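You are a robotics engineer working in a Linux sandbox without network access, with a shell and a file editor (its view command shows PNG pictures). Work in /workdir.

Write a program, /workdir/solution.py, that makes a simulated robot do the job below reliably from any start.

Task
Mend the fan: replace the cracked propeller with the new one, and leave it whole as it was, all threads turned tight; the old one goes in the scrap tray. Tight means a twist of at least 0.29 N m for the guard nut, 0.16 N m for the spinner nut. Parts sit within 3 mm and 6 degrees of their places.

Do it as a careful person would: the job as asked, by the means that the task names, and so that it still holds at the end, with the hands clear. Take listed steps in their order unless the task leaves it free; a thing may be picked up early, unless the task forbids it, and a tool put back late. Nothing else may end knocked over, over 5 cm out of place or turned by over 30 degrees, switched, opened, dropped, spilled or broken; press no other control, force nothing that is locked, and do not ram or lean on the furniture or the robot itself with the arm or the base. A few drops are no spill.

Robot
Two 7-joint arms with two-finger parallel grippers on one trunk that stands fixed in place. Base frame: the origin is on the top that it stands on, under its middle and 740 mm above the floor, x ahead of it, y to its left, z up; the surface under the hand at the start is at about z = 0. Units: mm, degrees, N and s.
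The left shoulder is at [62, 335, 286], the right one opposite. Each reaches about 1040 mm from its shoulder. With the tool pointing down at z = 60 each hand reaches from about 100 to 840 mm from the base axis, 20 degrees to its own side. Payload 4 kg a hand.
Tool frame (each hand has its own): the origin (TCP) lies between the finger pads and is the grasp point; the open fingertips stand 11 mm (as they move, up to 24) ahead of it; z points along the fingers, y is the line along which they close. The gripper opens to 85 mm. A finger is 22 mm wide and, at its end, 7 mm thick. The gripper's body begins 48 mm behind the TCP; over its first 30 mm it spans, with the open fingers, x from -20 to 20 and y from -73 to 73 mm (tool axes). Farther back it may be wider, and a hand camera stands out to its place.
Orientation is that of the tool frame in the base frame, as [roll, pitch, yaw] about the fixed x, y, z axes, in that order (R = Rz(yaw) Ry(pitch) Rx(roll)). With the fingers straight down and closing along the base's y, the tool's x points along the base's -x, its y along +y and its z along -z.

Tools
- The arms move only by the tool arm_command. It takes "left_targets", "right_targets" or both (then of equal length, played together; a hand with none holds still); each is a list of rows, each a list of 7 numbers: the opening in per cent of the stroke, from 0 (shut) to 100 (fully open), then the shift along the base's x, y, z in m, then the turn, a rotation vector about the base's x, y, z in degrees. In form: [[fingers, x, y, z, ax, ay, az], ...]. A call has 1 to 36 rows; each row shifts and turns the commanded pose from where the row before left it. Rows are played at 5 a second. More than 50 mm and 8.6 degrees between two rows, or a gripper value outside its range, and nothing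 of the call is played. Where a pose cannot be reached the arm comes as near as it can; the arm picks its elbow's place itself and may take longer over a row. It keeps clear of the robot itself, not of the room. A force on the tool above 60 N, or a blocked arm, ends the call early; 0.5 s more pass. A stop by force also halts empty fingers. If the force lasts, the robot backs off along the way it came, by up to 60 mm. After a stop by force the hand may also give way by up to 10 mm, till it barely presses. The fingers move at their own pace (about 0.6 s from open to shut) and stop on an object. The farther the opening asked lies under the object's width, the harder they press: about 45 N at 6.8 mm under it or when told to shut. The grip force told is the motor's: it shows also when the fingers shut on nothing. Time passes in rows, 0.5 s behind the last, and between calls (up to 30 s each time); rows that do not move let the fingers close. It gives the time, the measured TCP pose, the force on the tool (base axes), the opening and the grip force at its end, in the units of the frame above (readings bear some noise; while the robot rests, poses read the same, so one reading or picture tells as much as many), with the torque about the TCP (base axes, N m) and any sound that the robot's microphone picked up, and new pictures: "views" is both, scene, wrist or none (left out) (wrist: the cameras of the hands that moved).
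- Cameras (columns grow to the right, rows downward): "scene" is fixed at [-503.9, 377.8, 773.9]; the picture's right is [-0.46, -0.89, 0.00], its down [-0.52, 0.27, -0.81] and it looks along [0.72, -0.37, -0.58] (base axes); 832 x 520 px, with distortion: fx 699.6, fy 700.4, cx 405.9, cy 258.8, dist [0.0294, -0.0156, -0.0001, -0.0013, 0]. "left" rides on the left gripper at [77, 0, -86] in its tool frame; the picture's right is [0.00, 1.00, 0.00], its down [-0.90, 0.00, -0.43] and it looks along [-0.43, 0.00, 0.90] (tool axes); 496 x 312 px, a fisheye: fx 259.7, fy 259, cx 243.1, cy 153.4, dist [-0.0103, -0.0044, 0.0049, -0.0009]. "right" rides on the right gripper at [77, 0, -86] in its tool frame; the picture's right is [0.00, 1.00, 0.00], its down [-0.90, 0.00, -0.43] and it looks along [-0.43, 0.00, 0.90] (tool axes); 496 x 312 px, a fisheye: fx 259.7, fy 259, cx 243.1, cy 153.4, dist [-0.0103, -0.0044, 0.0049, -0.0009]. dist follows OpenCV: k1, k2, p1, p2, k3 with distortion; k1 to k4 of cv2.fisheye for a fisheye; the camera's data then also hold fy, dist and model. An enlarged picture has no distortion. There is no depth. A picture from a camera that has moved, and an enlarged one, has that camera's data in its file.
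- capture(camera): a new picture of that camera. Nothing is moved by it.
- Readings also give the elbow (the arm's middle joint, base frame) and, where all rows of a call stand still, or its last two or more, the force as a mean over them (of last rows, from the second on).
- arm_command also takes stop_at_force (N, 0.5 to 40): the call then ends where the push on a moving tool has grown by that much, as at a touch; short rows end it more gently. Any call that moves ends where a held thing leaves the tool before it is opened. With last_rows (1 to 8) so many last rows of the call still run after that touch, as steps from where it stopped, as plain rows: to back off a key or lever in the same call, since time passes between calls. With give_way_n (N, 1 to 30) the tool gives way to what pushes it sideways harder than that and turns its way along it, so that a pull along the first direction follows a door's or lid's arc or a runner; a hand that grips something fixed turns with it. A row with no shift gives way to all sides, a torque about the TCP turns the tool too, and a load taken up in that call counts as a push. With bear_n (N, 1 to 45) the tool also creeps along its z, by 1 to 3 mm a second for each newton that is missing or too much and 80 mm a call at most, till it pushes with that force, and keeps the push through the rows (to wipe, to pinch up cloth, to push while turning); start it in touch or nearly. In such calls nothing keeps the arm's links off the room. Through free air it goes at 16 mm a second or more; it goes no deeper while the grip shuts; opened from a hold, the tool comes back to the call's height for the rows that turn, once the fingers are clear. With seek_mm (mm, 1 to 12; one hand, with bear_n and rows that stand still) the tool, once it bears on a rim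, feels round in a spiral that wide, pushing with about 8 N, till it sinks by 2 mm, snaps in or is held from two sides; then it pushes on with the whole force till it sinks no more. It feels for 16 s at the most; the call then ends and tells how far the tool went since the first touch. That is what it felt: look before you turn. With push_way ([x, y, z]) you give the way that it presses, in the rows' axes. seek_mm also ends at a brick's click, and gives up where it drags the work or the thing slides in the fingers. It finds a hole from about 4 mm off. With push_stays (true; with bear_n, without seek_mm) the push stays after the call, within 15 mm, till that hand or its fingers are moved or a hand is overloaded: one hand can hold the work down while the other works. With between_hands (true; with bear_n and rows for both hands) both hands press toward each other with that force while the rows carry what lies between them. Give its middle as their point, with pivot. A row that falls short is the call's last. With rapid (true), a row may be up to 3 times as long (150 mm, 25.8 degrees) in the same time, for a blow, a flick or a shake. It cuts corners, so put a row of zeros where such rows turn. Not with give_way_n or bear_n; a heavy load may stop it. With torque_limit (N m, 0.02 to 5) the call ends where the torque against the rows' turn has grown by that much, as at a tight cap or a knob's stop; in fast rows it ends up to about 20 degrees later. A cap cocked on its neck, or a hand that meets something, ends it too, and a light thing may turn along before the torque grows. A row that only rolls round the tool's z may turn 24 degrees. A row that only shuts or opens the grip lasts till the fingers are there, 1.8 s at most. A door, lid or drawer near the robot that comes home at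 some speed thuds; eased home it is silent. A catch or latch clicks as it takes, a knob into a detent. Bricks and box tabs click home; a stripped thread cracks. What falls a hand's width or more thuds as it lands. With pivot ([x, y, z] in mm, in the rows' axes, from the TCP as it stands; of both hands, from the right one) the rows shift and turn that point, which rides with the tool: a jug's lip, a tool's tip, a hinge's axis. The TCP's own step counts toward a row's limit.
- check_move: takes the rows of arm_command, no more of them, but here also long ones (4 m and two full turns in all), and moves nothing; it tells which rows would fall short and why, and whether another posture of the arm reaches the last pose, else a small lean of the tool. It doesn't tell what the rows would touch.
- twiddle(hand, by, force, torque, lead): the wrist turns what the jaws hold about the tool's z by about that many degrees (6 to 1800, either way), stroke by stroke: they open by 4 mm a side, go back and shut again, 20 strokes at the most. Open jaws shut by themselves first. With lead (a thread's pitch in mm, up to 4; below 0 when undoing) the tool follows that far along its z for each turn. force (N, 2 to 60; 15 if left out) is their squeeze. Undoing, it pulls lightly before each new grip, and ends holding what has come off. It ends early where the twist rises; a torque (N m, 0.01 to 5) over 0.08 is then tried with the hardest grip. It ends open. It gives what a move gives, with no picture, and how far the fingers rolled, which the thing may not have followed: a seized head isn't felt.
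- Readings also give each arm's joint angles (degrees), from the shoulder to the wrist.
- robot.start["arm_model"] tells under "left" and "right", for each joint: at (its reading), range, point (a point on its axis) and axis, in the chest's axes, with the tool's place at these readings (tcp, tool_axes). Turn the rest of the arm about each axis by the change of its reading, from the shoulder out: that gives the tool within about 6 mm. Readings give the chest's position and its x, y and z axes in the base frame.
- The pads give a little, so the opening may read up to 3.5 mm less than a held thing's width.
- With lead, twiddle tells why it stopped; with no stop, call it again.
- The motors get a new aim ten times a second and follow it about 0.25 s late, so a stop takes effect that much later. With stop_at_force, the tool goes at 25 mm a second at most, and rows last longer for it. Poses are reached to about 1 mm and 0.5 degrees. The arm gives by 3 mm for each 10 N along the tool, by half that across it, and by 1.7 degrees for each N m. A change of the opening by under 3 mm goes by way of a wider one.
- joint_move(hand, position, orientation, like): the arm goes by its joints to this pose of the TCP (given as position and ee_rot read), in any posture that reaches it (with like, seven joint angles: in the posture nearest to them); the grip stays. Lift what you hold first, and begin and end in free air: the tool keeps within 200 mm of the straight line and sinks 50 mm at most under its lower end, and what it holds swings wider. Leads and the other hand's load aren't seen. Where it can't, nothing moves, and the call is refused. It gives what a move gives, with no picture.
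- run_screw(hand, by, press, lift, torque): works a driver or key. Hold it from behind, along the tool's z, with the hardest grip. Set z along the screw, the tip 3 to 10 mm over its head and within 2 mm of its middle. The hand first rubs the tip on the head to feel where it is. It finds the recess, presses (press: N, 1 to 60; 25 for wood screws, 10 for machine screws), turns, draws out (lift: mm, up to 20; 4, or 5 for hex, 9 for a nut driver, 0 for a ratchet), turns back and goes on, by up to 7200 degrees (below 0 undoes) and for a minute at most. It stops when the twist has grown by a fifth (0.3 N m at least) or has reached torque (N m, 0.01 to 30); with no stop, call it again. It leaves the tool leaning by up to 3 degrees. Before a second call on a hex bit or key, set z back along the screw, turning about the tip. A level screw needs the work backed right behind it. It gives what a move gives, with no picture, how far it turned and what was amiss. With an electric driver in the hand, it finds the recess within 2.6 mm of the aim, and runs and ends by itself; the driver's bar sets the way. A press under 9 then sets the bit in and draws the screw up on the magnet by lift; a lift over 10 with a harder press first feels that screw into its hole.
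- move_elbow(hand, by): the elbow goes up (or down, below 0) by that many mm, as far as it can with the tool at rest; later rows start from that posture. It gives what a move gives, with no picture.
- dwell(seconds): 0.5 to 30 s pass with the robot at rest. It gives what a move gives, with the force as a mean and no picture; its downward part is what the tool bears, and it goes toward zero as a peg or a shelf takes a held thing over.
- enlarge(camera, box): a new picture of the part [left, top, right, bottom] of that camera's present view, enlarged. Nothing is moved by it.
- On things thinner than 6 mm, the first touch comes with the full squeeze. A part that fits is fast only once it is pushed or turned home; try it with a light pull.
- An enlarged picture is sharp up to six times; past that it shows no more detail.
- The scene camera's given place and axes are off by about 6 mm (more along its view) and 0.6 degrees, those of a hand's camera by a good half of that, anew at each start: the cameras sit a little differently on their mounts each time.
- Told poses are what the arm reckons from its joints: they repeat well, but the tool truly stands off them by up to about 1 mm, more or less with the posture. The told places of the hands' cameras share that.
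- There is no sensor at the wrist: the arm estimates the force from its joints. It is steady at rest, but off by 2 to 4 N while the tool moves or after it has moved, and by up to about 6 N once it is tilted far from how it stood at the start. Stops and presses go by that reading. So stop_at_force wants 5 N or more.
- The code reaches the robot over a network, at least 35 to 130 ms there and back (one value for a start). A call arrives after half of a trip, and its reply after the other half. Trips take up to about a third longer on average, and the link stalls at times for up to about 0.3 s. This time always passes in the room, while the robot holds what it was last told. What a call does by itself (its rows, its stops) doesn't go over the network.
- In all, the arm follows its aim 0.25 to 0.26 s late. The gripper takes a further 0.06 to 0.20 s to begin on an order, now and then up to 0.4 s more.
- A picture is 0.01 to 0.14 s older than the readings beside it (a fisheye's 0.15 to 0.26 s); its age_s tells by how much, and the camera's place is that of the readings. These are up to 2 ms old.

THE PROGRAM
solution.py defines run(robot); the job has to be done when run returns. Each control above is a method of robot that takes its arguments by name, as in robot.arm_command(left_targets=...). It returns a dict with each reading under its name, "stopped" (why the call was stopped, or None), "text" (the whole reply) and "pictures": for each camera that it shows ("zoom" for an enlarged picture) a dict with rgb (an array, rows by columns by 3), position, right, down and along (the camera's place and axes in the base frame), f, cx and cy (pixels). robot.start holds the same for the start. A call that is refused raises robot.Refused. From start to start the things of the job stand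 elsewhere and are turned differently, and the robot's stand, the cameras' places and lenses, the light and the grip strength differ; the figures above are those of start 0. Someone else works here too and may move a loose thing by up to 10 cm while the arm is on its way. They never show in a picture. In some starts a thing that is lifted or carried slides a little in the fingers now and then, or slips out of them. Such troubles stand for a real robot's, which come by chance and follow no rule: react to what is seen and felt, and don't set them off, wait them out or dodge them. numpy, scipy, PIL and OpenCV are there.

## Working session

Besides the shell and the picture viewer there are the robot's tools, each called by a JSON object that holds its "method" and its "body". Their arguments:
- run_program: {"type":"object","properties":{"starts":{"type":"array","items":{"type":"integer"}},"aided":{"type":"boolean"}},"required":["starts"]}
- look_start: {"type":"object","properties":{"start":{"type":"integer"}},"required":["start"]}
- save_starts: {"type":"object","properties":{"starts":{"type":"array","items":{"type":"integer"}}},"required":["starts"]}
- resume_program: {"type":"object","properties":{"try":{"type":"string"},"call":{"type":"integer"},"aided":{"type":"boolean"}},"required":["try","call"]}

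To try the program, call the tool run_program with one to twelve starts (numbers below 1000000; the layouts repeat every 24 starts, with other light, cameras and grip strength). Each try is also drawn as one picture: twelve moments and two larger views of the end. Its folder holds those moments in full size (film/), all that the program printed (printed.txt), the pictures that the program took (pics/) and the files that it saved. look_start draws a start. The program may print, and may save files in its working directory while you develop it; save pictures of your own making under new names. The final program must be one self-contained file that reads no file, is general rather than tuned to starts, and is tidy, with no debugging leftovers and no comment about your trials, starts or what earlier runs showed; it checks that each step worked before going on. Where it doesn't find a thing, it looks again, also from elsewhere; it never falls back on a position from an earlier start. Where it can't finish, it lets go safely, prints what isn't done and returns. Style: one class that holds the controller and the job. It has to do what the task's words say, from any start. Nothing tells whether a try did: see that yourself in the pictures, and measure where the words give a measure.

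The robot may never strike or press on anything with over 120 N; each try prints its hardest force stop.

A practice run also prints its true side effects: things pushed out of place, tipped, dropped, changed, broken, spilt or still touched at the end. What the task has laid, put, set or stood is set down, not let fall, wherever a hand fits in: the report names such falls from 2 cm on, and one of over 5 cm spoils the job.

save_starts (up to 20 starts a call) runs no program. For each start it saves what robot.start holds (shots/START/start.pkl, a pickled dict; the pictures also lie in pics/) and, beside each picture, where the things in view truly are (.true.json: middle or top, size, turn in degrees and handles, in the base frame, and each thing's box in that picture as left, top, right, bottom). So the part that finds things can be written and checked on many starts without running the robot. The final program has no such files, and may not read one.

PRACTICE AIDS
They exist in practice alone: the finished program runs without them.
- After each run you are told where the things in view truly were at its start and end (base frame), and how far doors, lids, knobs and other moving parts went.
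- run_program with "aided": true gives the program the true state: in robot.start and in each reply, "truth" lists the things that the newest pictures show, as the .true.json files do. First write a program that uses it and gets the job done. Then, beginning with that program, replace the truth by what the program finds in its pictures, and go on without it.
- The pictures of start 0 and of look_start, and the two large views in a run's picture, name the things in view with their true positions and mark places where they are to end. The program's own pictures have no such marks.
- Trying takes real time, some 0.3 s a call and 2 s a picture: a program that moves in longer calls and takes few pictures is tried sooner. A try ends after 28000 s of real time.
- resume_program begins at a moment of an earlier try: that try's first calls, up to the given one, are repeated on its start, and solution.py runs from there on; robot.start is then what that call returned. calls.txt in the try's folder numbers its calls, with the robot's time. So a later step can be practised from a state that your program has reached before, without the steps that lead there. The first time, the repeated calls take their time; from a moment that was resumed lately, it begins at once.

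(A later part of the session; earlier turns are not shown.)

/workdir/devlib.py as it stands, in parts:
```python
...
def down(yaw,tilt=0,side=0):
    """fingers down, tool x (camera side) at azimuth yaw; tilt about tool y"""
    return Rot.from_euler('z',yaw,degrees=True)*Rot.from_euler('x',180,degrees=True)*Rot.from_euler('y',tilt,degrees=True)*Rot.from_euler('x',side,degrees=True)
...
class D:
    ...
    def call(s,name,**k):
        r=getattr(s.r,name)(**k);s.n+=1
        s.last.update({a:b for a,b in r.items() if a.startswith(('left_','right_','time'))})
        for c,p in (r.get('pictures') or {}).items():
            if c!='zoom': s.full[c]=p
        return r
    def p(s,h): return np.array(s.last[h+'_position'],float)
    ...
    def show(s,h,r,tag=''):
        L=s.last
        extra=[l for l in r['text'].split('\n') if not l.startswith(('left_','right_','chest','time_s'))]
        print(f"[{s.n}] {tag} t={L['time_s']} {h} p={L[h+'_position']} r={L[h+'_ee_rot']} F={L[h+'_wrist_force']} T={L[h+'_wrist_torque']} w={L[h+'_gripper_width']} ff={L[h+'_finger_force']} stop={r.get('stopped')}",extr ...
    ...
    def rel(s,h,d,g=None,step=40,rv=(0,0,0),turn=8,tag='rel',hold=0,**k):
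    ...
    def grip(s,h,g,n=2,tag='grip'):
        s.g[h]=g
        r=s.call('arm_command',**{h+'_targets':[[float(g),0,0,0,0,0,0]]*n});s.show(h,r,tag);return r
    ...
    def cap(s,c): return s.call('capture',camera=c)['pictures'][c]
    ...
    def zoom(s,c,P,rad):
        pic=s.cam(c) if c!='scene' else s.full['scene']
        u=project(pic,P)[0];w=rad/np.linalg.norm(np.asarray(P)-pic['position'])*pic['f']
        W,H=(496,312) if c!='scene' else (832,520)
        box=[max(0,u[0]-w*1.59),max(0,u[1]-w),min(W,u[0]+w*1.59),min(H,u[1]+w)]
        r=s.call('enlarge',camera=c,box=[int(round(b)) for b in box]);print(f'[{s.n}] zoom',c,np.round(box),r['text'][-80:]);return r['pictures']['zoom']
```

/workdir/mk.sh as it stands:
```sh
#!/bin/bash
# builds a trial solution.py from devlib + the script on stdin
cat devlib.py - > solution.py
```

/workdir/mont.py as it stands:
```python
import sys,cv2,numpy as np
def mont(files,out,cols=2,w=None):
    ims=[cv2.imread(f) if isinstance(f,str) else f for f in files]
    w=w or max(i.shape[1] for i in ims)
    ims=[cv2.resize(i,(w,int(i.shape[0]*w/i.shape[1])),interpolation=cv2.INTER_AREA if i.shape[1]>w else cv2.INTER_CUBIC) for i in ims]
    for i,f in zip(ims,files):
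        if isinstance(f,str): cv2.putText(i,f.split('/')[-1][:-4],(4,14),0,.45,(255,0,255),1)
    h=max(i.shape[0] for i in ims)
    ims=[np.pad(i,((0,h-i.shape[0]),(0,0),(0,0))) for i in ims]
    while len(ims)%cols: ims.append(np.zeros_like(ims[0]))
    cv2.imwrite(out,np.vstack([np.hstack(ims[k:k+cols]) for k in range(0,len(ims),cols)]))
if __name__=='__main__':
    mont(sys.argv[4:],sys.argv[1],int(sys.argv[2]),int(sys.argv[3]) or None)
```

{"method": "run_program", "body": {"starts": [0], "aided": true}}

```text
start 0: the program ran to its end; ended at 14 s after 44 calls; force stops 0; side effects: none; picture: runs/004_start0/film.png
truly, at the start (base frame, mm): lower wire guard middle [160.0, 50.0, 90.0], turned -90.0 degrees; new propeller middle [66.0, -162.0, 13.0], turned 22.0 degrees; domed wire guard middle [160.0, 50.0, 137.0], turned -90.0 degrees; guard nut middle [160.0, 50.0, 79.0], turned -90.0 degrees; spinner nut middle [160.0, 50.0, 135.0], turned -90.0 degrees; rim pin middle [232.0, -22.0, 111.0], turned -90.0 degrees; rim pin middle [232.0, 122.0, 111.0], turned -90.0 degrees; rim pin middle [88.0, 122.0, 111.0], turned -90.0 degrees; rim pin middle [88.0, -22.0, 111.0], turned -90.0 degrees; cracked propeller middle [157.0, 45.0, 107.0], turned -90.0 degrees; scrap top [301.0, -189.0, 4.0], turned -78.0 degrees; leaflet middle [452.0, 170.0, 133.0], turned -78.0 degrees; scrap tray middle [301.0, -189.0, 15.0], turned -78.0 degrees
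truly, at the end (base frame, mm): lower wire guard middle [160.0, 50.0, 90.0], turned -90.0 degrees; new propeller middle [66.0, -162.0, 13.0], turned 22.0 degrees; domed wire guard middle [160.0, 50.0, 137.0], turned -90.0 degrees; guard nut middle [160.0, 50.0, 79.0], turned -90.0 degrees; spinner nut middle [160.0, 50.0, 135.0], turned -90.0 degrees; rim pin middle [232.0, -22.0, 111.0], turned -90.0 degrees; rim pin middle [232.0, 122.0, 111.0], turned -90.0 degrees; rim pin middle [88.0, 122.0, 111.0], turned -90.0 degrees; rim pin middle [88.0, -22.0, 111.0], turned -90.0 degrees; cracked propeller middle [157.0, 45.0, 107.0], turned -90.0 degrees; scrap top [301.0, -189.0, 4.0], turned -78.0 degrees; leaflet middle [452.0, 170.0, 133.0], turned -78.0 degrees; scrap tray middle [301.0, -189.0, 15.0], turned -78.0 degrees
 -135 left hand would fall short: row 1, 2 (row 1: joint 1 at its end (1 is at the shoulder); short by 68.0 mm and 96.0 degrees; another posture of the arm reaches the last pose)
[232, -22] -90 left hand would fall short: row 1, 2 (row 1: joint 1, 7 at its end (1 is at the shoulder); short by 120.0 mm and 148.0 degrees; another posture of the arm reaches the last pose)
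[232, -22] -45 left hand would fall short: row 1, 2 (row 1: joint 1, 7 at its end (1 is at the shoulder); short by 120.0 mm and 102.0 degrees; another posture of the arm reaches the last pose)
[232, -22] 0 left hand would fall short: row 1, 2 (row 1: joint 1, 7 at its end (1 is at the shoulder); short by 119.0 mm and 58.0 degrees; another posture of the arm reaches the last pose)
[232, -22] 45 left hand would fall short: row 1, 2 (row 1: joint 1, 7 at its end (1 is at the shoulder); short by 118.0 mm and 13.0 degrees; another posture of the arm reaches the last pose)
[232, -22] 90 left hand would fall short: row 1, 2 (row 1: joint 1, 7 at its end (1 is at the shoulder); short by 92.0 mm and 24.0 degrees; another posture of the arm reaches the last pose)
[232, -22] 135 left hand would fall short: row 1, 2 (row 1: joint 1 at its end (1 is at the shoulder); short by 67.0 mm and 44.0 degrees; another posture of the arm reaches the last pose)
[232, -22] 180 left hand would fall short: row 1, 2 (row 1: joint 1 at its end (1 is at the shoulder); short by 68.0 mm and 68.0 degrees; another posture of the arm reaches the last pose)
[232, 122] -135 every row is in reach
[232, 122] -90 left hand would fall short: row 1, 2 (row 1: joint 1, 7 at its end (1 is at the shoulder); short by 38.0 mm and 147.0 degrees; another posture of the arm reaches the last pose)
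[232, 122] -45 left hand would fall short: row 1, 2 (row 1: joint 1, 7 at its end (1 is at the shoulder); short by 37.0 mm and 102.0 degrees; another posture of the arm reaches the last pose)
[232, 122] 0 left hand would fall short: row 1, 2 (row 1: joint 1, 7 at its end (1 is at the shoulder); short by 37.0 mm and 57.0 degrees; another posture of the arm reaches the last pose)
[232, 122] 45 left hand would fall short: row 1, 2 (row 1: joint 1, 7 at its end (1 is at the shoulder); short by 33.0 mm and 11.0 degrees; another posture of the arm reaches the last pose)
[232, 122] 90 every row is in reach
[232, 122] 135 every row is in reach
[232, 122] 180 every row is in reach
dict_keys(['stopped', 'text', 'every row is in reach', 'truth', 'pictures'])
```

```bash
cd /workdir; head -c 5000 runs/004_start0/printed.txt; ls runs/004_start0/pics
```

```text
/workdir/runs/004_start0 ['.link', 'solution.py', 'printed.txt', 'pics'] True 2
[1] move t=1.5 left p=[249.6, 99.4, 329.9] r=[179.9, 0.0, 180.0] F=[1.1, 2.9, -0.3] T=[-0.42, 0.26, 0.11] w=85.2 ff=0.2 stop=None ["left joints allow a turn about the tool's z of: [40.0, -300.0]"]
[3] move t=8.2 left p=[200.3, 80.1, 249.1] r=[-179.8, -0.2, 89.8] F=[1.9, 0.4, -0.7] T=[-0.23, 0.38, 0.16] w=85.2 ff=0.1 stop=None ["left joints allow a turn about the tool's z of: [50.0, -360.0]"]
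[176.4, -49.5, 65.7, 118.1, 43.6, 88.4, 147.4]
[5] zoom left [  0.  31. 410. 296.] 0.75 times; it has an f, cx and cy of its own
[6] move t=9.7 left p=[190.0, 73.4, 244.9] r=[-180.0, 0.0, 65.3] F=[0.7, 0.9, -1.0] T=[-0.31, 0.06, 0.14] w=85.2 ff=0.1 stop=None ['left hand out of reach, approached as far as the arm can: row 4 (row 4: joint 1, 7 at its end (1 is at the shoulder); short by 4.0 mm and 5.0 degrees)', "left joints allow a turn about the tool's z of: [0.0, -300.0]"]
[175.6, -44.0, 69.7, 118.8, 41.2, 82.2, 175.2]
[8] zoom left [  8.  34. 439. 304.] 0.70 times; it has an f, cx and cy of its own
[9] move t=10.6 left p=[200.2, 87.1, 221.0] r=[-180.0, 0.9, 60.5] F=[0.4, 0.1, -1.3] T=[-0.19, -0.05, 0.14] w=85.2 ff=0.1 stop=None ['left hand out of reach, approached as far as the arm can: row 1 (row 1: joint 1, 7 at its end (1 is at the shoulder); short by 9.0 mm and 2.0 degrees)', "left joints allow a turn about the tool's z of: [0.0, -360.0]"]
[175.1, -50.8, 67.5, 123.1, 46.1, 83.6, 175.4]
[11] zoom left [194.  38. 320. 117.] 3.57 times; it has an f, cx and cy of its own
[12] move t=11.5 left p=[205.1, 94.0, 220.1] r=[179.5, 0.8, 57.9] F=[0.6, 0.2, -1.5] T=[-0.29, 0.03, 0.18] w=85.2 ff=0.1 stop=None ['left hand out of reach, approached as far as the arm can: row 1 (row 1: joint 1, 7 at its end (1 is at the shoulder); short by 15.0 mm and 6.0 degrees)', "left joints allow a turn about the tool's z of: [0.0, -360.0]"]
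[88, -22] -135 left hand would fall short: row 1, 2 (row 1: joint 1 at its end (1 is at the shoulder); short by 105.0 mm and 106.0 degrees; another posture of the arm reaches the last pose)
[88, -22] -90 left hand would fall short: row 1, 2 (row 1: joint 1, 7 at its end (1 is at the shoulder); short by 165.0 mm and 148.0 degrees; another posture of the arm reaches the last pose)
[88, -22] -45 left hand would fall short: row 1, 2 (row 1: joint 1, 7 at its end (1 is at the shoulder); short by 165.0 mm and 102.0 degrees; another posture of the arm reaches the last pose)
[88, -22] 0 left hand would fall short: row 1, 2 (row 1: joint 1, 7 at its end (1 is at the shoulder); short by 164.0 mm and 58.0 degrees; another posture of the arm reaches the last pose)
[88, -22] 45 left hand would fall short: row 1, 2 (row 1: joint 1, 7 at its end (1 is at the shoulder); short by 162.0 mm and 13.0 degrees; another posture of the arm reaches the last pose)
[88, -22] 90 left hand would fall short: row 1, 2 (row 1: joint 1, 7 at its end (1 is at the shoulder); short by 136.0 mm and 26.0 degrees; another posture of the arm reaches the last pose)
[88, -22] 135 left hand would fall short: row 1, 2 (row 1: joint 1, 7 at its end (1 is at the shoulder); short by 106.0 mm and 50.0 degrees; another posture of the arm reaches the last pose)
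[88, -22] 180 left hand would fall short: row 1, 2 (row 1: joint 1 at its end (1 is at the shoulder); short by 106.0 mm and 78.0 degrees; another posture of the arm reaches the last pose)
[88, 122] -135 every row is in reach
[88, 122] -90 left hand would fall short: row 1, 2 (row 1: joint 1, 7 at its end (1 is at the shoulder); short by 119.0 mm and 147.0 degrees; another posture of the arm reaches the last pose)
[88, 122] -45 left hand would fall short: row 1, 2 (row 1: joint 1, 7 at its end (1 is at the shoulder); short by 119.0 mm and 102.0 degrees; another posture of the arm reaches the last pose)
[88, 122] 0 left hand would fall short: row 1, 2 (row 1: joint 1, 7 at its end (1 is at the shoulder); short by 118.0 mm and 57.0 degrees; another posture of the arm reaches the last pose)
[88, 122] 45 left hand would fall short: row 1, 2 (row 1: joint 1, 7 at its end (1 is at the shoulder); short by 90.0 mm and 10.0 degrees; another posture of the arm reaches the last pose)
[88, 122] 90 left hand would fall short: row 2 (row 2: joint 1, 7 at its end (1 is at the shoulder); short by 32.0 mm and 0.0 degrees; another posture of the arm reaches the last pose)
[88, 122] 135 every row is in reach
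[88, 122] 180 every row is in reach
[232, -22] -135 left hand would fall short: row 1, 2 (row 1: joint 1 at its end (1 is at the shoulder); short by 68.0 mm and 96.0 degrees; another posture of the arm reaches the last pose)
[232, -22] -90 left hand would fall short: row 1, 2 (row 1: joint 1, 7 at its end (1 is at the shoulder); short by 120.0 mm and 148.0 degrees; another posture of the arm reaches the last pose)
[232, -22] -45 left hand would fall short: row 1, 2 (row 1: joint 1, 7 at its end (1 is at the shoulder); short by 120.0 mm000_left.json
000_left.png
000_right.json
000_right.png
000_scene.json
000_scene.png
002_left.json
002_left.png
005_left.json
005_left.png
006_zoom.json
006_zoom.png
008_left.json
008_left.png
009_zoom.json
009_zoom.png
011_left.json
011_left.png
012_zoom.json
012_zoom.png
```

View /workdir/runs/004_start0/film.png

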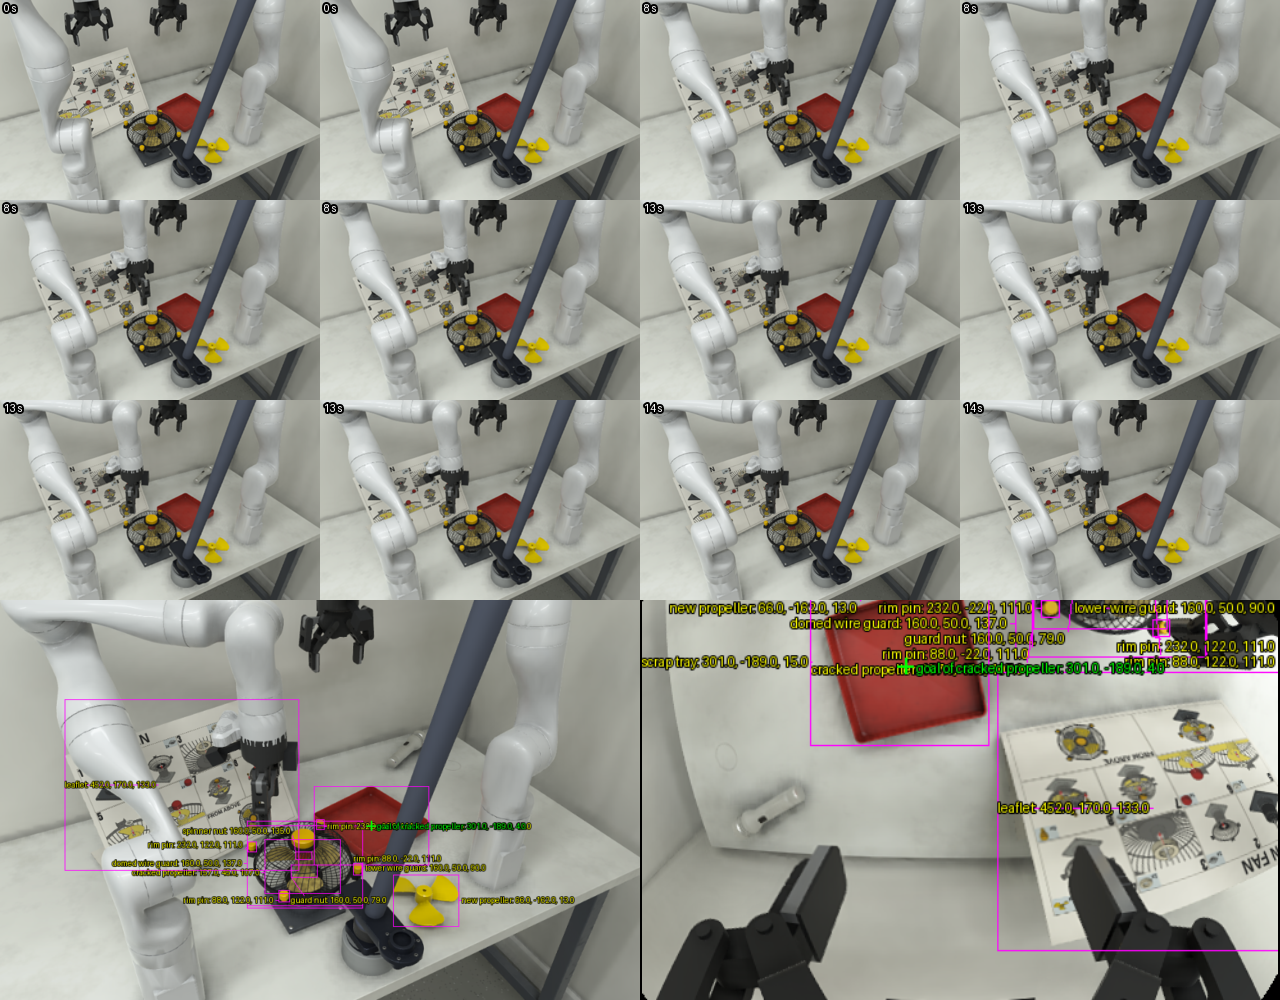

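```bash
cd /workdir; python3 mont.py v/a.png 3 0 runs/004_start0/pics/0{02_left,05_left,06_zoom,09_zoom,11_left,12_zoom}.png; cat runs/004_start0/pics/0{11_left,12_zoom}.json; python3 -c "
import cv2;print(cv2.imread('runs/004_start0/pics/012_zoom.png').shape)"
```

```text
{"position": [238.8, 156.1, 305.6], "right": [0.8698, -0.4933, -0.0006], "down": [-0.4419, -0.7796, 0.4438], "along": [-0.2194, -0.3858, -0.8962], "f": 259.7, "cx": 243.1, "cy": 153.4, "fy": 259.0, "dist": [-0.0103, -0.0044, 0.0049, -0.0009], "model": "fisheye", "age_s": 0.178}{"position": [238.7, 156.1, 305.6], "right": [0.8699, -0.4933, -0.0005], "down": [-0.442, -0.7798, 0.4433], "along": [-0.219, -0.3855, -0.8964], "f": 926.9, "cx": 190.6, "cy": 543.2, "age_s": 0.182}(496, 496, 3)
```

View /workdir/v/a.png

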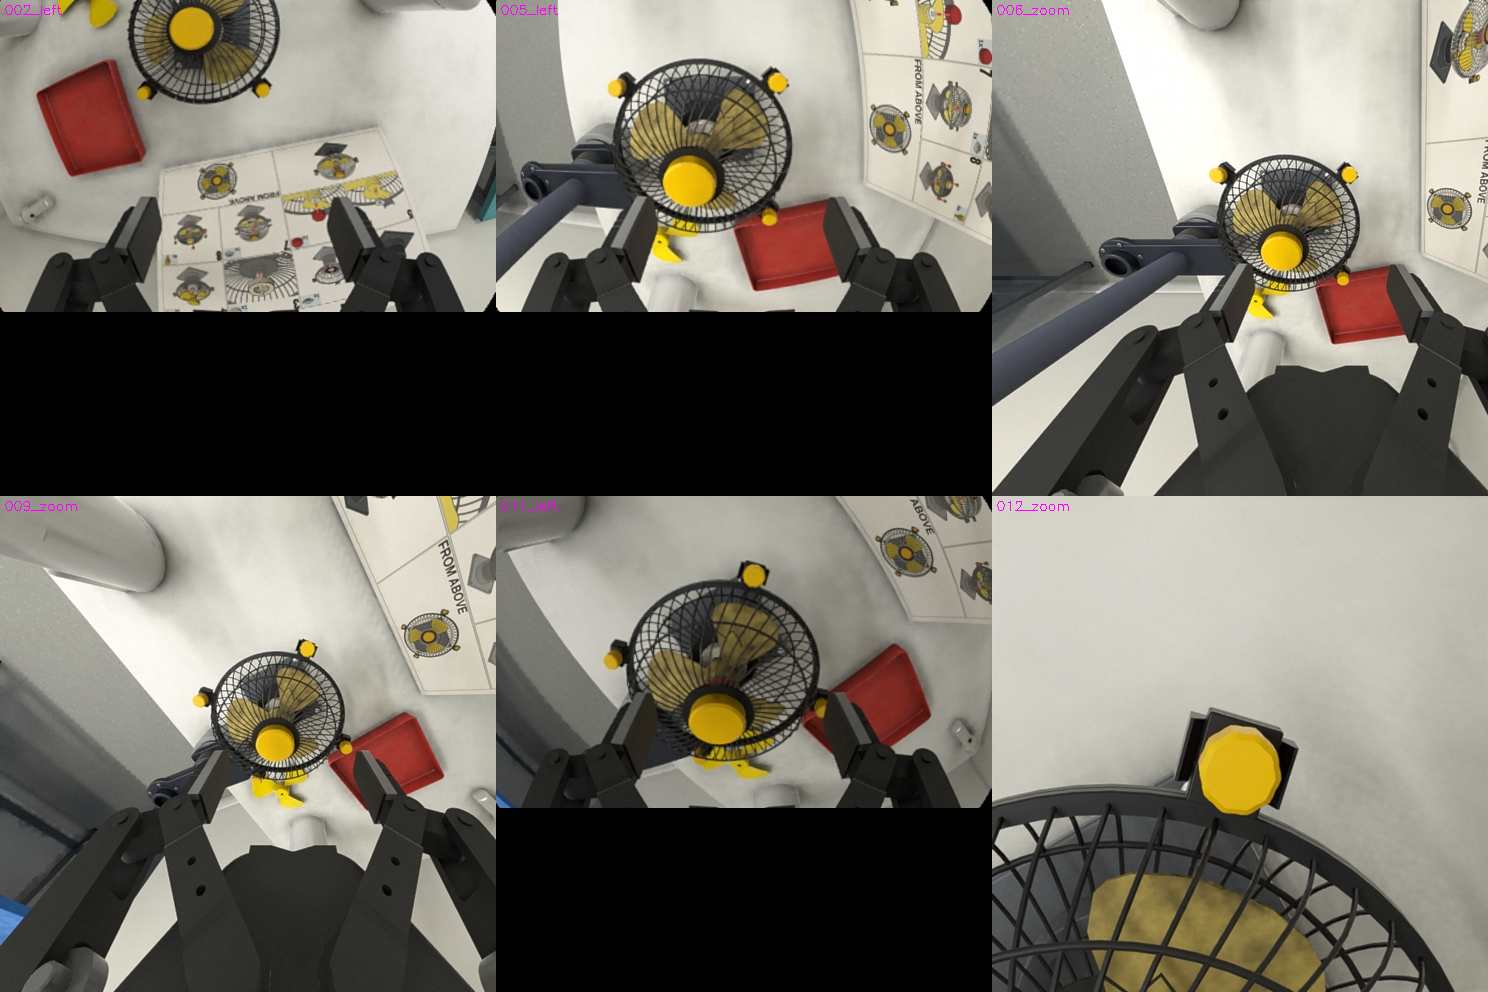

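```bash
cd /workdir; cat >> devlib.py <<'EOF'
    def turnto(s,h,p,yaw):
        """signed base-z turn that gets to yaw at p with joint 7 in range"""
        b=np.array([60,330 if h=='left' else -330]);az=lambda q:np.degrees(np.arctan2(*(np.asarray(q)[:2]-b)[::-1]))
        x=s.R(h).apply([1,0,0]);y0=np.degrees(np.arctan2(x[1],x[0]))
        w=lambda a:(a+180)%360-180
        sg=1 if h=='right' else -1
        r0=sg*s.last[h+'_joint angles'][6];r1=w(yaw-az(p))
        est=r1-r0+w(az(p)-az(s.p(h)))
        return est+w(yaw-y0-est)
    def go(s,h,p,yaw,tilt=0,side=0,g=None,step=40,tag='go',check=False,**k):
        dz=s.turnto(h,p,yaw);p0,R0=s.p(h),s.R(h);R1=down(yaw,tilt,side)
        rest=(R0.inv()*Rot.from_euler('z',-dz,degrees=True)*R1).as_rotvec(degrees=True)
        dp=np.asarray(p,float)-p0
        n=max(1,int(np.ceil(max(np.linalg.norm(dp)/step,(abs(dz)+np.linalg.norm(rest))/8))))
        if g is not None and not check:s.g[h]=g
        rows=[];prev=R0
        for i in range(1,n+1):
            R=Rot.from_euler('z',dz*i/n,degrees=True)*R0*Rot.from_rotvec(rest*i/n,degrees=True)
            rows.append([float(s.g[h]),*map(float,dp/n/1000),*map(float,(R*prev.inv()).as_rotvec(degrees=True))]);prev=R
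        if check: return rows
        for i in range(0,len(rows),36):
            r=s.call('arm_command',**{h+'_targets':rows[i:i+36]},**k)
            if r['stopped']:break
        s.show(h,r,tag);print('     q',s.last[h+'_joint angles'],s.last[h+'_elbow']);return r
EOF
./mk.sh <<'EOF'
def run(robot):
    d=D(robot)
    for h,yaw0 in (('left',-70),('right',75)):
        home=d.p(h)
        d.go(h,home,yaw0)
        d.go(h,[200,50,260],yaw0)
        d.cap(h)
        for pin,z in (([88,-22],135),([88,122],135),([232,-22],135),([232,122],135),([160,50],100),([66,-162],35),([-16,-164],35)):
            out=[]
            for dy in range(-135,136,45):
                yaw=yaw0+dy
                dz=d.turnto(h,[*pin,0],yaw);p=d.p(h)
                rows=[[20,(pin[0]-p[0])/1000,(pin[1]-p[1])/1000,0,0,0,dz],[20,0,0,(z-260)/1000,0,0,0]]
                r=robot.check_move(**{h+'_targets':rows});print(h,pin,yaw,r['text'].replace('hand would fall short','').replace('(1 is at the shoulder)',''))
        if h=='left':
            d.go(h,[232,122,200],-45,g=40)
            d.go(h,[232,122,145],-45)
            d.zoom(h,[232,122,111],22)
            d.go(h,[255,100,120],-45,tilt=-20)
            d.zoom(h,[232,122,111],22)
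            d.go(h,[255,100,260],-45)
            d.go(h,[300,330,400],-45)
EOF
```

```text
(no output)
```

{"method": "run_program", "body": {"starts": [0]}}

```text
start 0: the program ran to its end; ended at 25 s after 111 calls; force stops 0; side effects: none; picture: runs/005_start0/film.png
truly, at the start (base frame, mm): lower wire guard middle [160.0, 50.0, 90.0], turned -90.0 degrees; new propeller middle [66.0, -162.0, 13.0], turned 22.0 degrees; domed wire guard middle [160.0, 50.0, 137.0], turned -90.0 degrees; guard nut middle [160.0, 50.0, 79.0], turned -90.0 degrees; spinner nut middle [160.0, 50.0, 135.0], turned -90.0 degrees; rim pin middle [232.0, -22.0, 111.0], turned -90.0 degrees; rim pin middle [232.0, 122.0, 111.0], turned -90.0 degrees; rim pin middle [88.0, 122.0, 111.0], turned -90.0 degrees; rim pin middle [88.0, -22.0, 111.0], turned -90.0 degrees; cracked propeller middle [157.0, 45.0, 107.0], turned -90.0 degrees; scrap top [301.0, -189.0, 4.0], turned -78.0 degrees; leaflet middle [452.0, 170.0, 133.0], turned -78.0 degrees; scrap tray middle [301.0, -189.0, 15.0], turned -78.0 degrees
truly, at the end (base frame, mm): lower wire guard middle [160.0, 50.0, 90.0], turned -90.0 degrees; new propeller middle [66.0, -162.0, 13.0], turned 22.0 degrees; domed wire guard middle [160.0, 50.0, 137.0], turned -90.0 degrees; guard nut middle [160.0, 50.0, 79.0], turned -90.0 degrees; spinner nut middle [160.0, 50.0, 135.0], turned -90.0 degrees; rim pin middle [232.0, -22.0, 111.0], turned -90.0 degrees; rim pin middle [232.0, 122.0, 111.0], turned -83.0 degrees; rim pin middle [88.0, 122.0, 111.0], turned -90.0 degrees; rim pin middle [88.0, -22.0, 111.0], turned -90.0 degrees; cracked propeller middle [157.0, 45.0, 107.0], turned -90.0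 degrees; scrap top [301.0, -189.0, 4.0], turned -78.0 degrees; leaflet middle [452.0, 170.0, 133.0], turned -78.0 degrees; scrap tray middle [301.0, -189.0, 15.0], turned -78.0 degrees
2] 75 right : row 2 (row 2: joint 4 at its end ; short by 107.0 mm and 0.0 degrees; no clear posture reaches the last pose from here; it does with the tool turned by [-13.0, -7.0, 0.0] degrees about the base axes)
right [66, -162] 120 right : row 2 (row 2: joint 4 at its end ; short by 108.0 mm and 0.0 degrees; no clear posture reaches the last pose from here; it does with the tool turned by [-13.0, -7.0, 0.0] degrees about the base axes)
right [66, -162] 165 right : row 2 (row 2: joint 4 at its end ; short by 108.0 mm and 0.0 degrees; no clear posture reaches the last pose from here; it does with the tool turned by [-14.0, 4.0, 0.0] degrees about the base axes)
right [66, -162] 210 right : row 2 (row 2: joint 4 at its end ; short by 108.0 mm and 0.0 degrees; no clear posture reaches the last pose from here; it does with the tool turned by [-13.0, -7.0, 0.0] degrees about the base axes)
right [-16, -164] -60 right : row 2 (row 2: joint 4 at its end ; short by 88.0 mm and 0.0 degrees; no clear posture reaches the last pose from here; it does with the tool turned by [-4.0, -14.0, 0.0] degrees about the base axes)
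right [-16, -164] -15 right : row 2 (row 2: joint 4 at its end ; short by 89.0 mm and 0.0 degrees; no clear posture reaches the last pose from here; it does with the tool turned by [-4.0, -14.0, 0.0] degrees about the base axes)
right [-16, -164] 30 right : row 2 (row 2: joint 4 at its end ; short by 89.0 mm and 0.0 degrees; no clear posture reaches the last pose from here; it does with the tool turned by [-4.0, -14.0, 0.0] degrees about the base axes)
right [-16, -164] 75 right : row 2 (row 2: joint 4 at its end ; short by 89.0 mm and 0.0 degrees; no clear posture reaches the last pose from here; it does with the tool turned by [-4.0, -14.0, 0.0] degrees about the base axes)
right [-16, -164] 120 right : row 2 (row 2: joint 4 at its end ; short by 90.0 mm and 0.0 degrees; no clear posture reaches the last pose from here; it does with the tool turned by [-4.0, -14.0, 0.0] degrees about the base axes)
right [-16, -164] 165 right : row 2 (row 2: joint 4 at its end ; short by 90.0 mm and 0.0 degrees; no clear posture reaches the last pose from here; it does with the tool turned by [-14.0, 4.0, 0.0] degrees about the base axes)
right [-16, -164] 210 right : row 2 (row 2: joint 4 at its end ; short by 89.0 mm and 0.0 degrees; no clear posture reaches the last pose from here; it does with the tool turned by [-13.0, -7.0, 0.0] degrees about the base axes)
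```

```bash
cd /workdir; sed -e 's/about the base axes//; s/no clear posture reaches the last pose from here/NCP/; s/another posture of the arm reaches the last pose/ANOTHER/; s/it does with the tool turned by//; s/ degrees//g' runs/005_start0/printed.txt | cut -c1-260 | grep -v "^right \[-16\|^right \[66"; python3 mont.py v/a.png 2 0 runs/005_start0/pics/0*[1-9]*_{left,right,zoom}.png; ls runs/005_start0/pics
```

```text
[1] go t=3.4 left p=[330.2, 180.7, 422.4] r=[-179.8, -0.1, -69.8] F=[1.0, 0.7, 0.2] T=[-0.2, 0.03, 0.09] w=85.2 ff=0.2 stop=None ["left joints allow a turn about the tool's z of: [130.0, -210.0]"]
     q [21.4, -0.6, -7.3, 86.0, 0.1, 94.4, 41.1] [57.1, 336.9, 706.9]
[2] go t=5.5 left p=[199.2, 49.7, 259.8] r=[179.8, 0.2, -70.4] F=[2.0, 0.7, 0.0] T=[-0.2, 0.39, 0.05] w=85.2 ff=0.0 stop=None ["left joints allow a turn about the tool's z of: [170.0, -180.0]"]
     q [39.1, 5.4, -26.1, 110.8, 2.4, 64.6, 4.3] [92.1, 311.0, 705.1]
left [88, -22] -205 every row is in reach
left [88, -22] -160 every row is in reach
left [88, -22] -115 every row is in reach
left [88, -22] -70 every row is in reach
left [88, -22] -25 every row is in reach
left [88, -22] 20 every row is in reach
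left [88, -22] 65 every row is in reach
left [88, 122] -205 every row is in reach
left [88, 122] -160 every row is in reach
left [88, 122] -115 every row is in reach
left [88, 122] -70 every row is in reach
left [88, 122] -25 every row is in reach
left [88, 122] 20 every row is in reach
left [88, 122] 65 every row is in reach
left [232, -22] -205 every row is in reach
left [232, -22] -160 every row is in reach
left [232, -22] -115 every row is in reach
left [232, -22] -70 every row is in reach
left [232, -22] -25 every row is in reach
left [232, -22] 20 every row is in reach
left [232, -22] 65 every row is in reach
left [232, 122] -205 every row is in reach
left [232, 122] -160 every row is in reach
left [232, 122] -115 every row is in reach
left [232, 122] -70 every row is in reach
left [232, 122] -25 every row is in reach
left [232, 122] 20 every row is in reach
left [232, 122] 65 every row is in reach
left [160, 50] -205 every row is in reach
left [160, 50] -160 every row is in reach
left [160, 50] -115 every row is in reach
left [160, 50] -70 every row is in reach
left [160, 50] -25 every row is in reach
left [160, 50] 20 every row is in reach
left [160, 50] 65 every row is in reach
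left [66, -162] -205 every row is in reach
left [66, -162] -160 every row is in reach
left [66, -162] -115 every row is in reach
left [66, -162] -70 every row is in reach
left [66, -162] -25 every row is in reach
left [66, -162] 20 every row is in reach
left [66, -162] 65 every row is in reach
left [-16, -164] -205 every row is in reach
left [-16, -164] -160 every row is in reach
left [-16, -164] -115 every row is in reach
left [-16, -164] -70 every row is in reach
left [-16, -164] -25 every row is in reach
left [-16, -164] 20 every row is in reach
left [-16, -164] 65 every row is in reach
[4] go t=10.3 left p=[232.7, 122.3, 200.2] r=[179.9, -0.3, -44.7] F=[0.8, 0.4, -1.0] T=[-0.18, 0.06, 0.18] w=34.5 ff=0.1 stop=None ["left joints allow a turn about the tool's z of: [180.0, -170.0]"]
     q [31.9, 3.9, -18.9, 125.0, 1.5, 51.1, -7.1] [85.0, 320.9, 706.0]
[5] go t=11.4 left p=[233.2, 121.2, 146.1] r=[-180.0, 0.1, -45.2] F=[2.6, 1.5, 3.4] T=[-0.29, 0.21, 0.22] w=35.2 ff=0.1 stop=None ["left joints allow a turn about the tool's z of: [280.0, -180.0]"]
     q [33.7, 11.2, -18.8, 130.3, 5.7, 39.3, -11.4] [128.9, 290.0, 698.9]
[6] zoom left [181. 148. 307. 227.] 3.74 times; it has an f, cx and cy of its own
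[7] go t=12.6 left p=[246.6, 109.8, 135.3] r=[178.1, 21.7, -46.9] F=[-9.0, 15.1, 44.5] T=[-0.97, 0.99, -0.05] w=36.8 ff=3.3 stop=None ["left joints allow a turn about the tool's z of: [260.0, -250.0]"]
     q [34.3, 29.1, -17.9, 110.6, 5.5, 63.2, -8.6] [230.9, 220.0, 654.0]
[8] zoom left [182. 164. 309. 243.] 3.66 times; it has an f, cx and cy of its own
[9] go t=14.1 left p=[262.5, 90.8, 243.4] r=[-178.7, -1.8, -43.5] F=[1.5, 1.5, -1.1] T=[-0.44, 0.22, 0.15] w=34.5 ff=0.0 stop=None ["left joints allow a turn about the tool's z of: [190.0, -160.0]"]
     q [33.4, 4.8, -18.9, 114.5, 3.7, 59.4, -10.6] [91.1, 316.0, 705.1]
[10] go t=16.4 left p=[299.9, 330.4, 399.9] r=[179.9, -0.1, -44.7] F=[0.1, -0.3, -0.6] T=[-0.13, -0.02, 0.13] w=34.5 ff=0.2 stop=None ["left joints allow a turn about the tool's z of: [140.0, -220.0]"]
     q [13.4, -10.7, 10.7, 98.7, 1.8, 91.8, 41.9] [-13.8, 353.0, 699.0]
[11] go t=19.8 right p=[355.4, -122.0, 390.5] r=[-179.9, -0.1, 74.9] F=[-1.0, -1.2, 1.6] T=[0.24, -0.11, -0.08] w=85.2 ff=0.0 stop=None ["right joints allow a turn about the tool's z of: [210.0, -140.0]"]
     q [19.8, 7.2, -17.6, 83.9, 2.1, 89.3, 37.7] [110.0, -317.9, 704.0]
[12] go t=21.9 right p=[199.8, 50.9, 259.7] r=[179.9, 0.1, 75.1] F=[-1.9, -0.3, 1.4] T=[0.24, -0.33, 0.2] w=85.2 ff=0.1 stop=None ["right joints allow a turn about the tool's z of: [180.0, -230.0]"]
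     q [48.1, 18.5, -28.9, 95.9, 9.6, 68.1, -4.3] [152.1, -236.9, 685.9]
right [88, -22] -60 every row is in reach
right [88, -22] -15 every row is in reach
right [88, -22] 30 every row is in reach
right [88, -22] 75 every row is in reach
right [88, -22] 120 every row is in reach
right [88, -22] 165 every row is in reach
right [88, -22] 210 every row is in reach
right [88, 122] -60 every row is in reach
right [88, 122] -15 every row is in reach
right [88, 122] 30 every row is in reach
right [88, 122] 75 every row is in reach
right [88, 122] 120 every row is in reach
right [88, 122] 165 every row is in reach
right [88, 122] 210 every row is in reach
right [232, -22] -60 every row is in reach
right [232, -22] -15 every row is in reach
right [232, -22] 30 every row is in reach
right [232, -22] 75 every row is in reach
right [232, -22] 120 every row is in reach
right [232, -22] 165 every row is in reach
right [232, -22] 210 every row is in reach
right [232, 122] -60 every row is in reach
right [232, 122] -15 every row is in reach
right [232, 122] 30 every row is in reach
right [232, 122] 75 every row is in reach
right [232, 122] 120 every row is in reach
right [232, 122] 165 every row is in reach
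right [232, 122] 210 every row is in reach
right [160, 50] -60 every row is in reach
right [160, 50] -15 every row is in reach
right [160, 50] 30 every row is in reach
right [160, 50] 75 every row is in reach
right [160, 50] 120 every row is in reach
right [160, 50] 165 every row is in reach
right [160, 50] 210 every row is in reach
000_left.json
000_left.png
000_right.json
000_right.png
000_scene.json
000_scene.png
004_left.json
004_left.png
057_zoom.json
057_zoom.png
059_zoom.json
059_zoom.png
066_right.json
066_right.png
```

View /workdir/v/a.png

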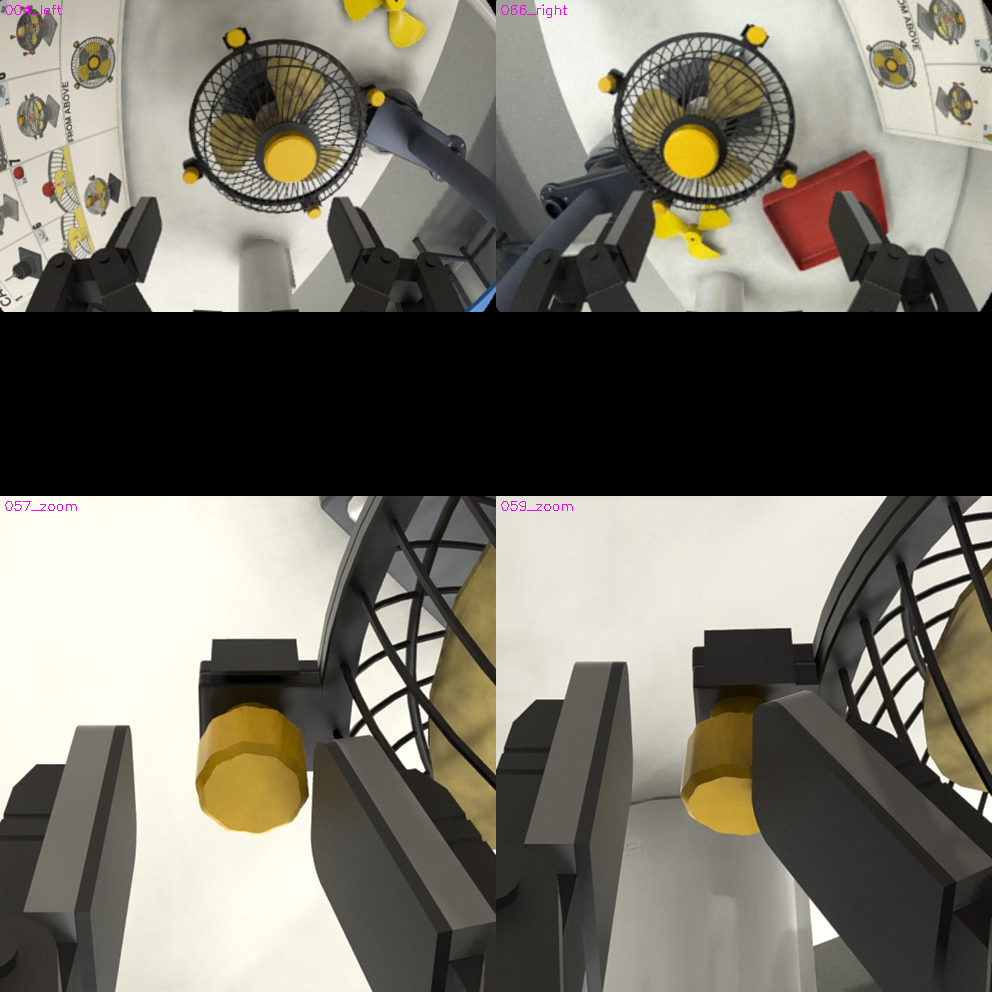

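```bash
cd /workdir; ./mk.sh <<'EOF'
def run(robot):
    d=D(robot);h='left'
    d.go(h,d.p(h),-70)
    d.go(h,[232,122,260],-135,g=35)
    p=d.p(h)
    for t in ([0,0,300],[0,0,140],[40,0,140],[60,0,120],[-60,0,500],[-100,0,700],[100,0,400]):
        print(t,robot.check_move(left_targets=[[35,(t[0]-p[0])/1000,(t[1]-p[1])/1000,0,0,0,0],[35,0,0,(t[2]-p[2])/1000,0,0,0]])['text'])
    d.go(h,[232,122,165],-135)
    d.go(h,[232,122,137],-135,stop_at_force=6)
    d.zoom(h,[232,122,111],22)
    d.grip(h,0,3)
    d.zoom(h,[232,122,111],22)
    for i in range(8):
        d.rel(h,[0,0,2],hold=2)
    d.rel(h,[0,0,30],hold=2)
    d.zoom(h,d.p(h)+[0,0,-25],22)
    d.zoom(h,[232,122,105],22)
    d.zoom('scene',d.p(h)+[0,0,-25],40) if d.cap('scene') else 0
EOF
```

```text
(no output)
```

{"method": "run_program", "body": {"starts": [0], "aided": true}}

```text
start 0: the program ran to its end; ended at 22 s after 27 calls; force stops 0; side effects: fa pin1 is still touched; picture: runs/006_start0/film.png
truly, at the start (base frame, mm): lower wire guard middle [160.0, 50.0, 90.0], turned -90.0 degrees; new propeller middle [66.0, -162.0, 13.0], turned 22.0 degrees; domed wire guard middle [160.0, 50.0, 137.0], turned -90.0 degrees; guard nut middle [160.0, 50.0, 79.0], turned -90.0 degrees; spinner nut middle [160.0, 50.0, 135.0], turned -90.0 degrees; rim pin middle [232.0, -22.0, 111.0], turned -90.0 degrees; rim pin middle [232.0, 122.0, 111.0], turned -90.0 degrees; rim pin middle [88.0, 122.0, 111.0], turned -90.0 degrees; rim pin middle [88.0, -22.0, 111.0], turned -90.0 degrees; cracked propeller middle [157.0, 45.0, 107.0], turned -90.0 degrees; scrap top [301.0, -189.0, 4.0], turned -78.0 degrees; leaflet middle [452.0, 170.0, 133.0], turned -78.0 degrees; scrap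 tray middle [301.0, -189.0, 15.0], turned -78.0 degrees
truly, at the end (base frame, mm): lower wire guard middle [160.0, 50.0, 90.0], turned -90.0 degrees; new propeller middle [66.0, -162.0, 13.0], turned 22.0 degrees; domed wire guard middle [160.0, 50.0, 137.0], turned -90.0 degrees; guard nut middle [160.0, 50.0, 79.0], turned -90.0 degrees; spinner nut middle [160.0, 50.0, 135.0], turned -90.0 degrees; rim pin middle [232.0, -22.0, 111.0], turned -90.0 degrees; rim pin middle [232.0, 122.0, 157.0], turned -90.0 degrees; rim pin middle [88.0, 122.0, 111.0], turned -90.0 degrees; rim pin middle [88.0, -22.0, 111.0], turned -90.0 degrees; cracked propeller middle [157.0, 45.0, 107.0], turned -90.0 degrees; scrap top [301.0, -189.0, 4.0], turned -78.0 degrees; leaflet middle [452.0, 170.0, 133.0], turned -78.0 degrees; scrap tray middle [301.0, -189.0, 15.0], turned -78.0 degrees
131.7, 6.4, 36.8, 77.6] [134.9, 285.0, 698.0]
[5] zoom left [176. 154. 310. 238.] 3.48 times; it has an f, cx and cy of its own
[6] grip t=10.9 left p=[231.3, 121.6, 136.6] r=[-179.8, 0.1, -135.1] F=[1.1, 1.4, -0.7] T=[-0.45, 0.09, 0.24] w=15.6 ff=44.8 stop=None ["left joints allow a turn about the tool's z of: [190.0, -320.0]"]
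[7] zoom left [176. 154. 310. 238.] 3.48 times; it has an f, cx and cy of its own
[8] rel t=12.1 left p=[231.2, 121.6, 136.7] r=[-179.8, 0.0, -135.1] F=[1.6, 0.5, -7.3] T=[-0.48, 0.11, 0.26] w=15.6 ff=44.8 stop=None ["left joints allow a turn about the tool's z of: [190.0, -320.0]"]
[9] rel t=13.3 left p=[231.3, 121.8, 138.6] r=[-179.8, 0.0, -135.1] F=[1.8, 0.9, -8.9] T=[-0.49, 0.15, 0.27] w=15.6 ff=44.6 stop=None ["left joints allow a turn about the tool's z of: [190.0, -320.0]"]
[10] rel t=14.4 left p=[231.5, 121.5, 142.1] r=[-179.8, 0.1, -135.1] F=[1.5, 1.4, -4.7] T=[-0.48, 0.16, 0.25] w=15.6 ff=44.7 stop=None ["left joints allow a turn about the tool's z of: [190.0, -320.0]"]
[11] rel t=15.6 left p=[231.5, 121.7, 145.0] r=[-179.8, 0.1, -135.1] F=[1.3, 1.0, -2.6] T=[-0.47, 0.15, 0.19] w=15.6 ff=44.8 stop=None ["left joints allow a turn about the tool's z of: [190.0, -270.0]", 'heard: pop']
[12] rel t=16.8 left p=[231.6, 121.5, 146.8] r=[-179.8, 0.1, -135.1] F=[1.0, 0.5, -2.1] T=[-0.4, 0.12, 0.17] w=15.6 ff=44.8 stop=None ["left joints allow a turn about the tool's z of: [190.0, -270.0]"]
[13] rel t=17.9 left p=[231.5, 121.8, 148.9] r=[-179.8, 0.1, -135.1] F=[1.7, 0.2, -1.7] T=[-0.34, 0.26, 0.19] w=15.6 ff=45.1 stop=None ["left joints allow a turn about the tool's z of: [190.0, -270.0]"]
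[14] rel t=19.1 left p=[231.5, 121.8, 150.7] r=[-179.8, 0.1, -135.1] F=[1.1, 0.3, -1.7] T=[-0.29, 0.09, 0.27] w=15.6 ff=44.3 stop=None ["left joints allow a turn about the tool's z of: [190.0, -270.0]"]
[15] rel t=20.3 left p=[231.5, 121.5, 152.8] r=[-179.8, 0.1, -135.1] F=[1.8, 0.3, -1.5] T=[-0.34, 0.18, 0.25] w=15.6 ff=44.6 stop=None ["left joints allow a turn about the tool's z of: [190.0, -270.0]"]
[16] rel t=21.4 left p=[231.7, 121.7, 182.6] r=[-179.8, 0.1, -135.1] F=[1.7, 0.0, -1.3] T=[-0.21, 0.33, 0.1] w=15.6 ff=44.8 stop=None ["left joints allow a turn about the tool's z of: [100.0, -260.0]"]
[17] zoom left [176. 153. 311. 238.] 3.45 times; it has an f, cx and cy of its own
[18] zoom left [193. 121. 294. 184.] 4.82 times; it has an f, cx and cy of its own
[20] zoom scene [284. 270. 373. 326.] 9.27 times; it has an f, cx and cy of its own
```

```bash
cd /workdir; sed -i "s/if not l.startswith(('left_','right_','chest','time_s'))/if not l.startswith(('left_','right_','chest','time_s','left joints allow','right joints allow'))/" devlib.py; head -16 runs/006_start0/printed.txt | cut -c1-300;  python3 mont.py v/a.png 3 496 runs/006_start0/pics/*zoom.png
```

```text
[1] go t=3.4 left p=[330.0, 180.3, 422.3] r=[-179.8, -0.1, -69.9] F=[0.7, 0.9, 0.2] T=[-0.22, -0.01, 0.09] w=85.2 ff=0.2 stop=None ["left joints allow a turn about the tool's z of: [130.0, -210.0]"]
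     q [21.4, -0.6, -7.4, 86.0, 0.1, 94.4, 41.1] [57.1, 336.9, 706.9]
[2] go t=5.7 left p=[231.5, 122.0, 259.9] r=[179.5, 0.3, -135.4] F=[0.9, 0.2, -0.3] T=[-0.12, 0.13, 0.04] w=30.0 ff=0.0 stop=None ["left joints allow a turn about the tool's z of: [90.0, -260.0]"]
     q [32.4, -1.0, -17.7, 116.8, -0.1, 64.7, 85.4] [55.1, 340.0, 706.1]
[0, 0, 300] left hand would fall short: row 1, 2 (row 1: the arm would meet the robot's body; short by 23.0 mm and 0.0 degrees; no clear posture reaches the last pose from here; it does with the tool turned by [-11.0, 11.0, 0.0] degrees about the base axes)
[0, 0, 140] left hand would fall short: row 1, 2 (row 1: the arm would meet the robot's body; short by 23.0 mm and 0.0 degrees; no clear posture reaches the last pose from here)
[40, 0, 140] left hand would fall short: row 2 (row 2: the arm would meet the robot's body; short by 19.0 mm and 0.0 degrees; no clear posture reaches the last pose from here; it does with the tool turned by [-11.0, 11.0, 0.0] degrees about the base axes)
[60, 0, 120] every row is in reach
[-60, 0, 500] left hand would fall short: row 1, 2 (row 1: the arm would meet the robot's body; short by 86.0 mm and 0.0 degrees; no clear posture reaches the last pose from here)
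[-100, 0, 700] left hand would fall short: row 1, 2 (row 1: the arm would meet the robot's body; short by 135.0 mm and 0.0 degrees; no clear posture reaches the last pose from here)
[100, 0, 400] every row is in reach
[3] go t=7.3 left p=[232.7, 122.2, 165.8] r=[-179.6, -0.4, -134.6] F=[1.3, 0.6, 0.3] T=[-0.19, 0.19, 0.08] w=30.0 ff=0.0 stop=None ["left joints allow a turn about the tool's z of: [100.0, -260.0]"]
     q [33.2, 7.9, -18.2, 128.9, 3.1, 43.1, 81.2] [110.0, 304.1, 702.9]
[4] go t=9.1 left p=[231.3, 121.5, 136.8] r=[-179.9, 0.1, -135.1] F=[1.6, 1.3, -0.6] T=[-0.46, 0.17, 0.24] w=30.0 ff=0.0 stop=None ["left joints allow a turn about the tool's z of: [190.0, -320.0]"]
     q [35.0, 12.2, -17.9, 131.7, 6.4, 36.8, 77.6] [134.9, 285.0, 698.0]
[5] zoom left [176. 154. 310. 238.] 3.48 times; it has an f, cx and cy of its own
```

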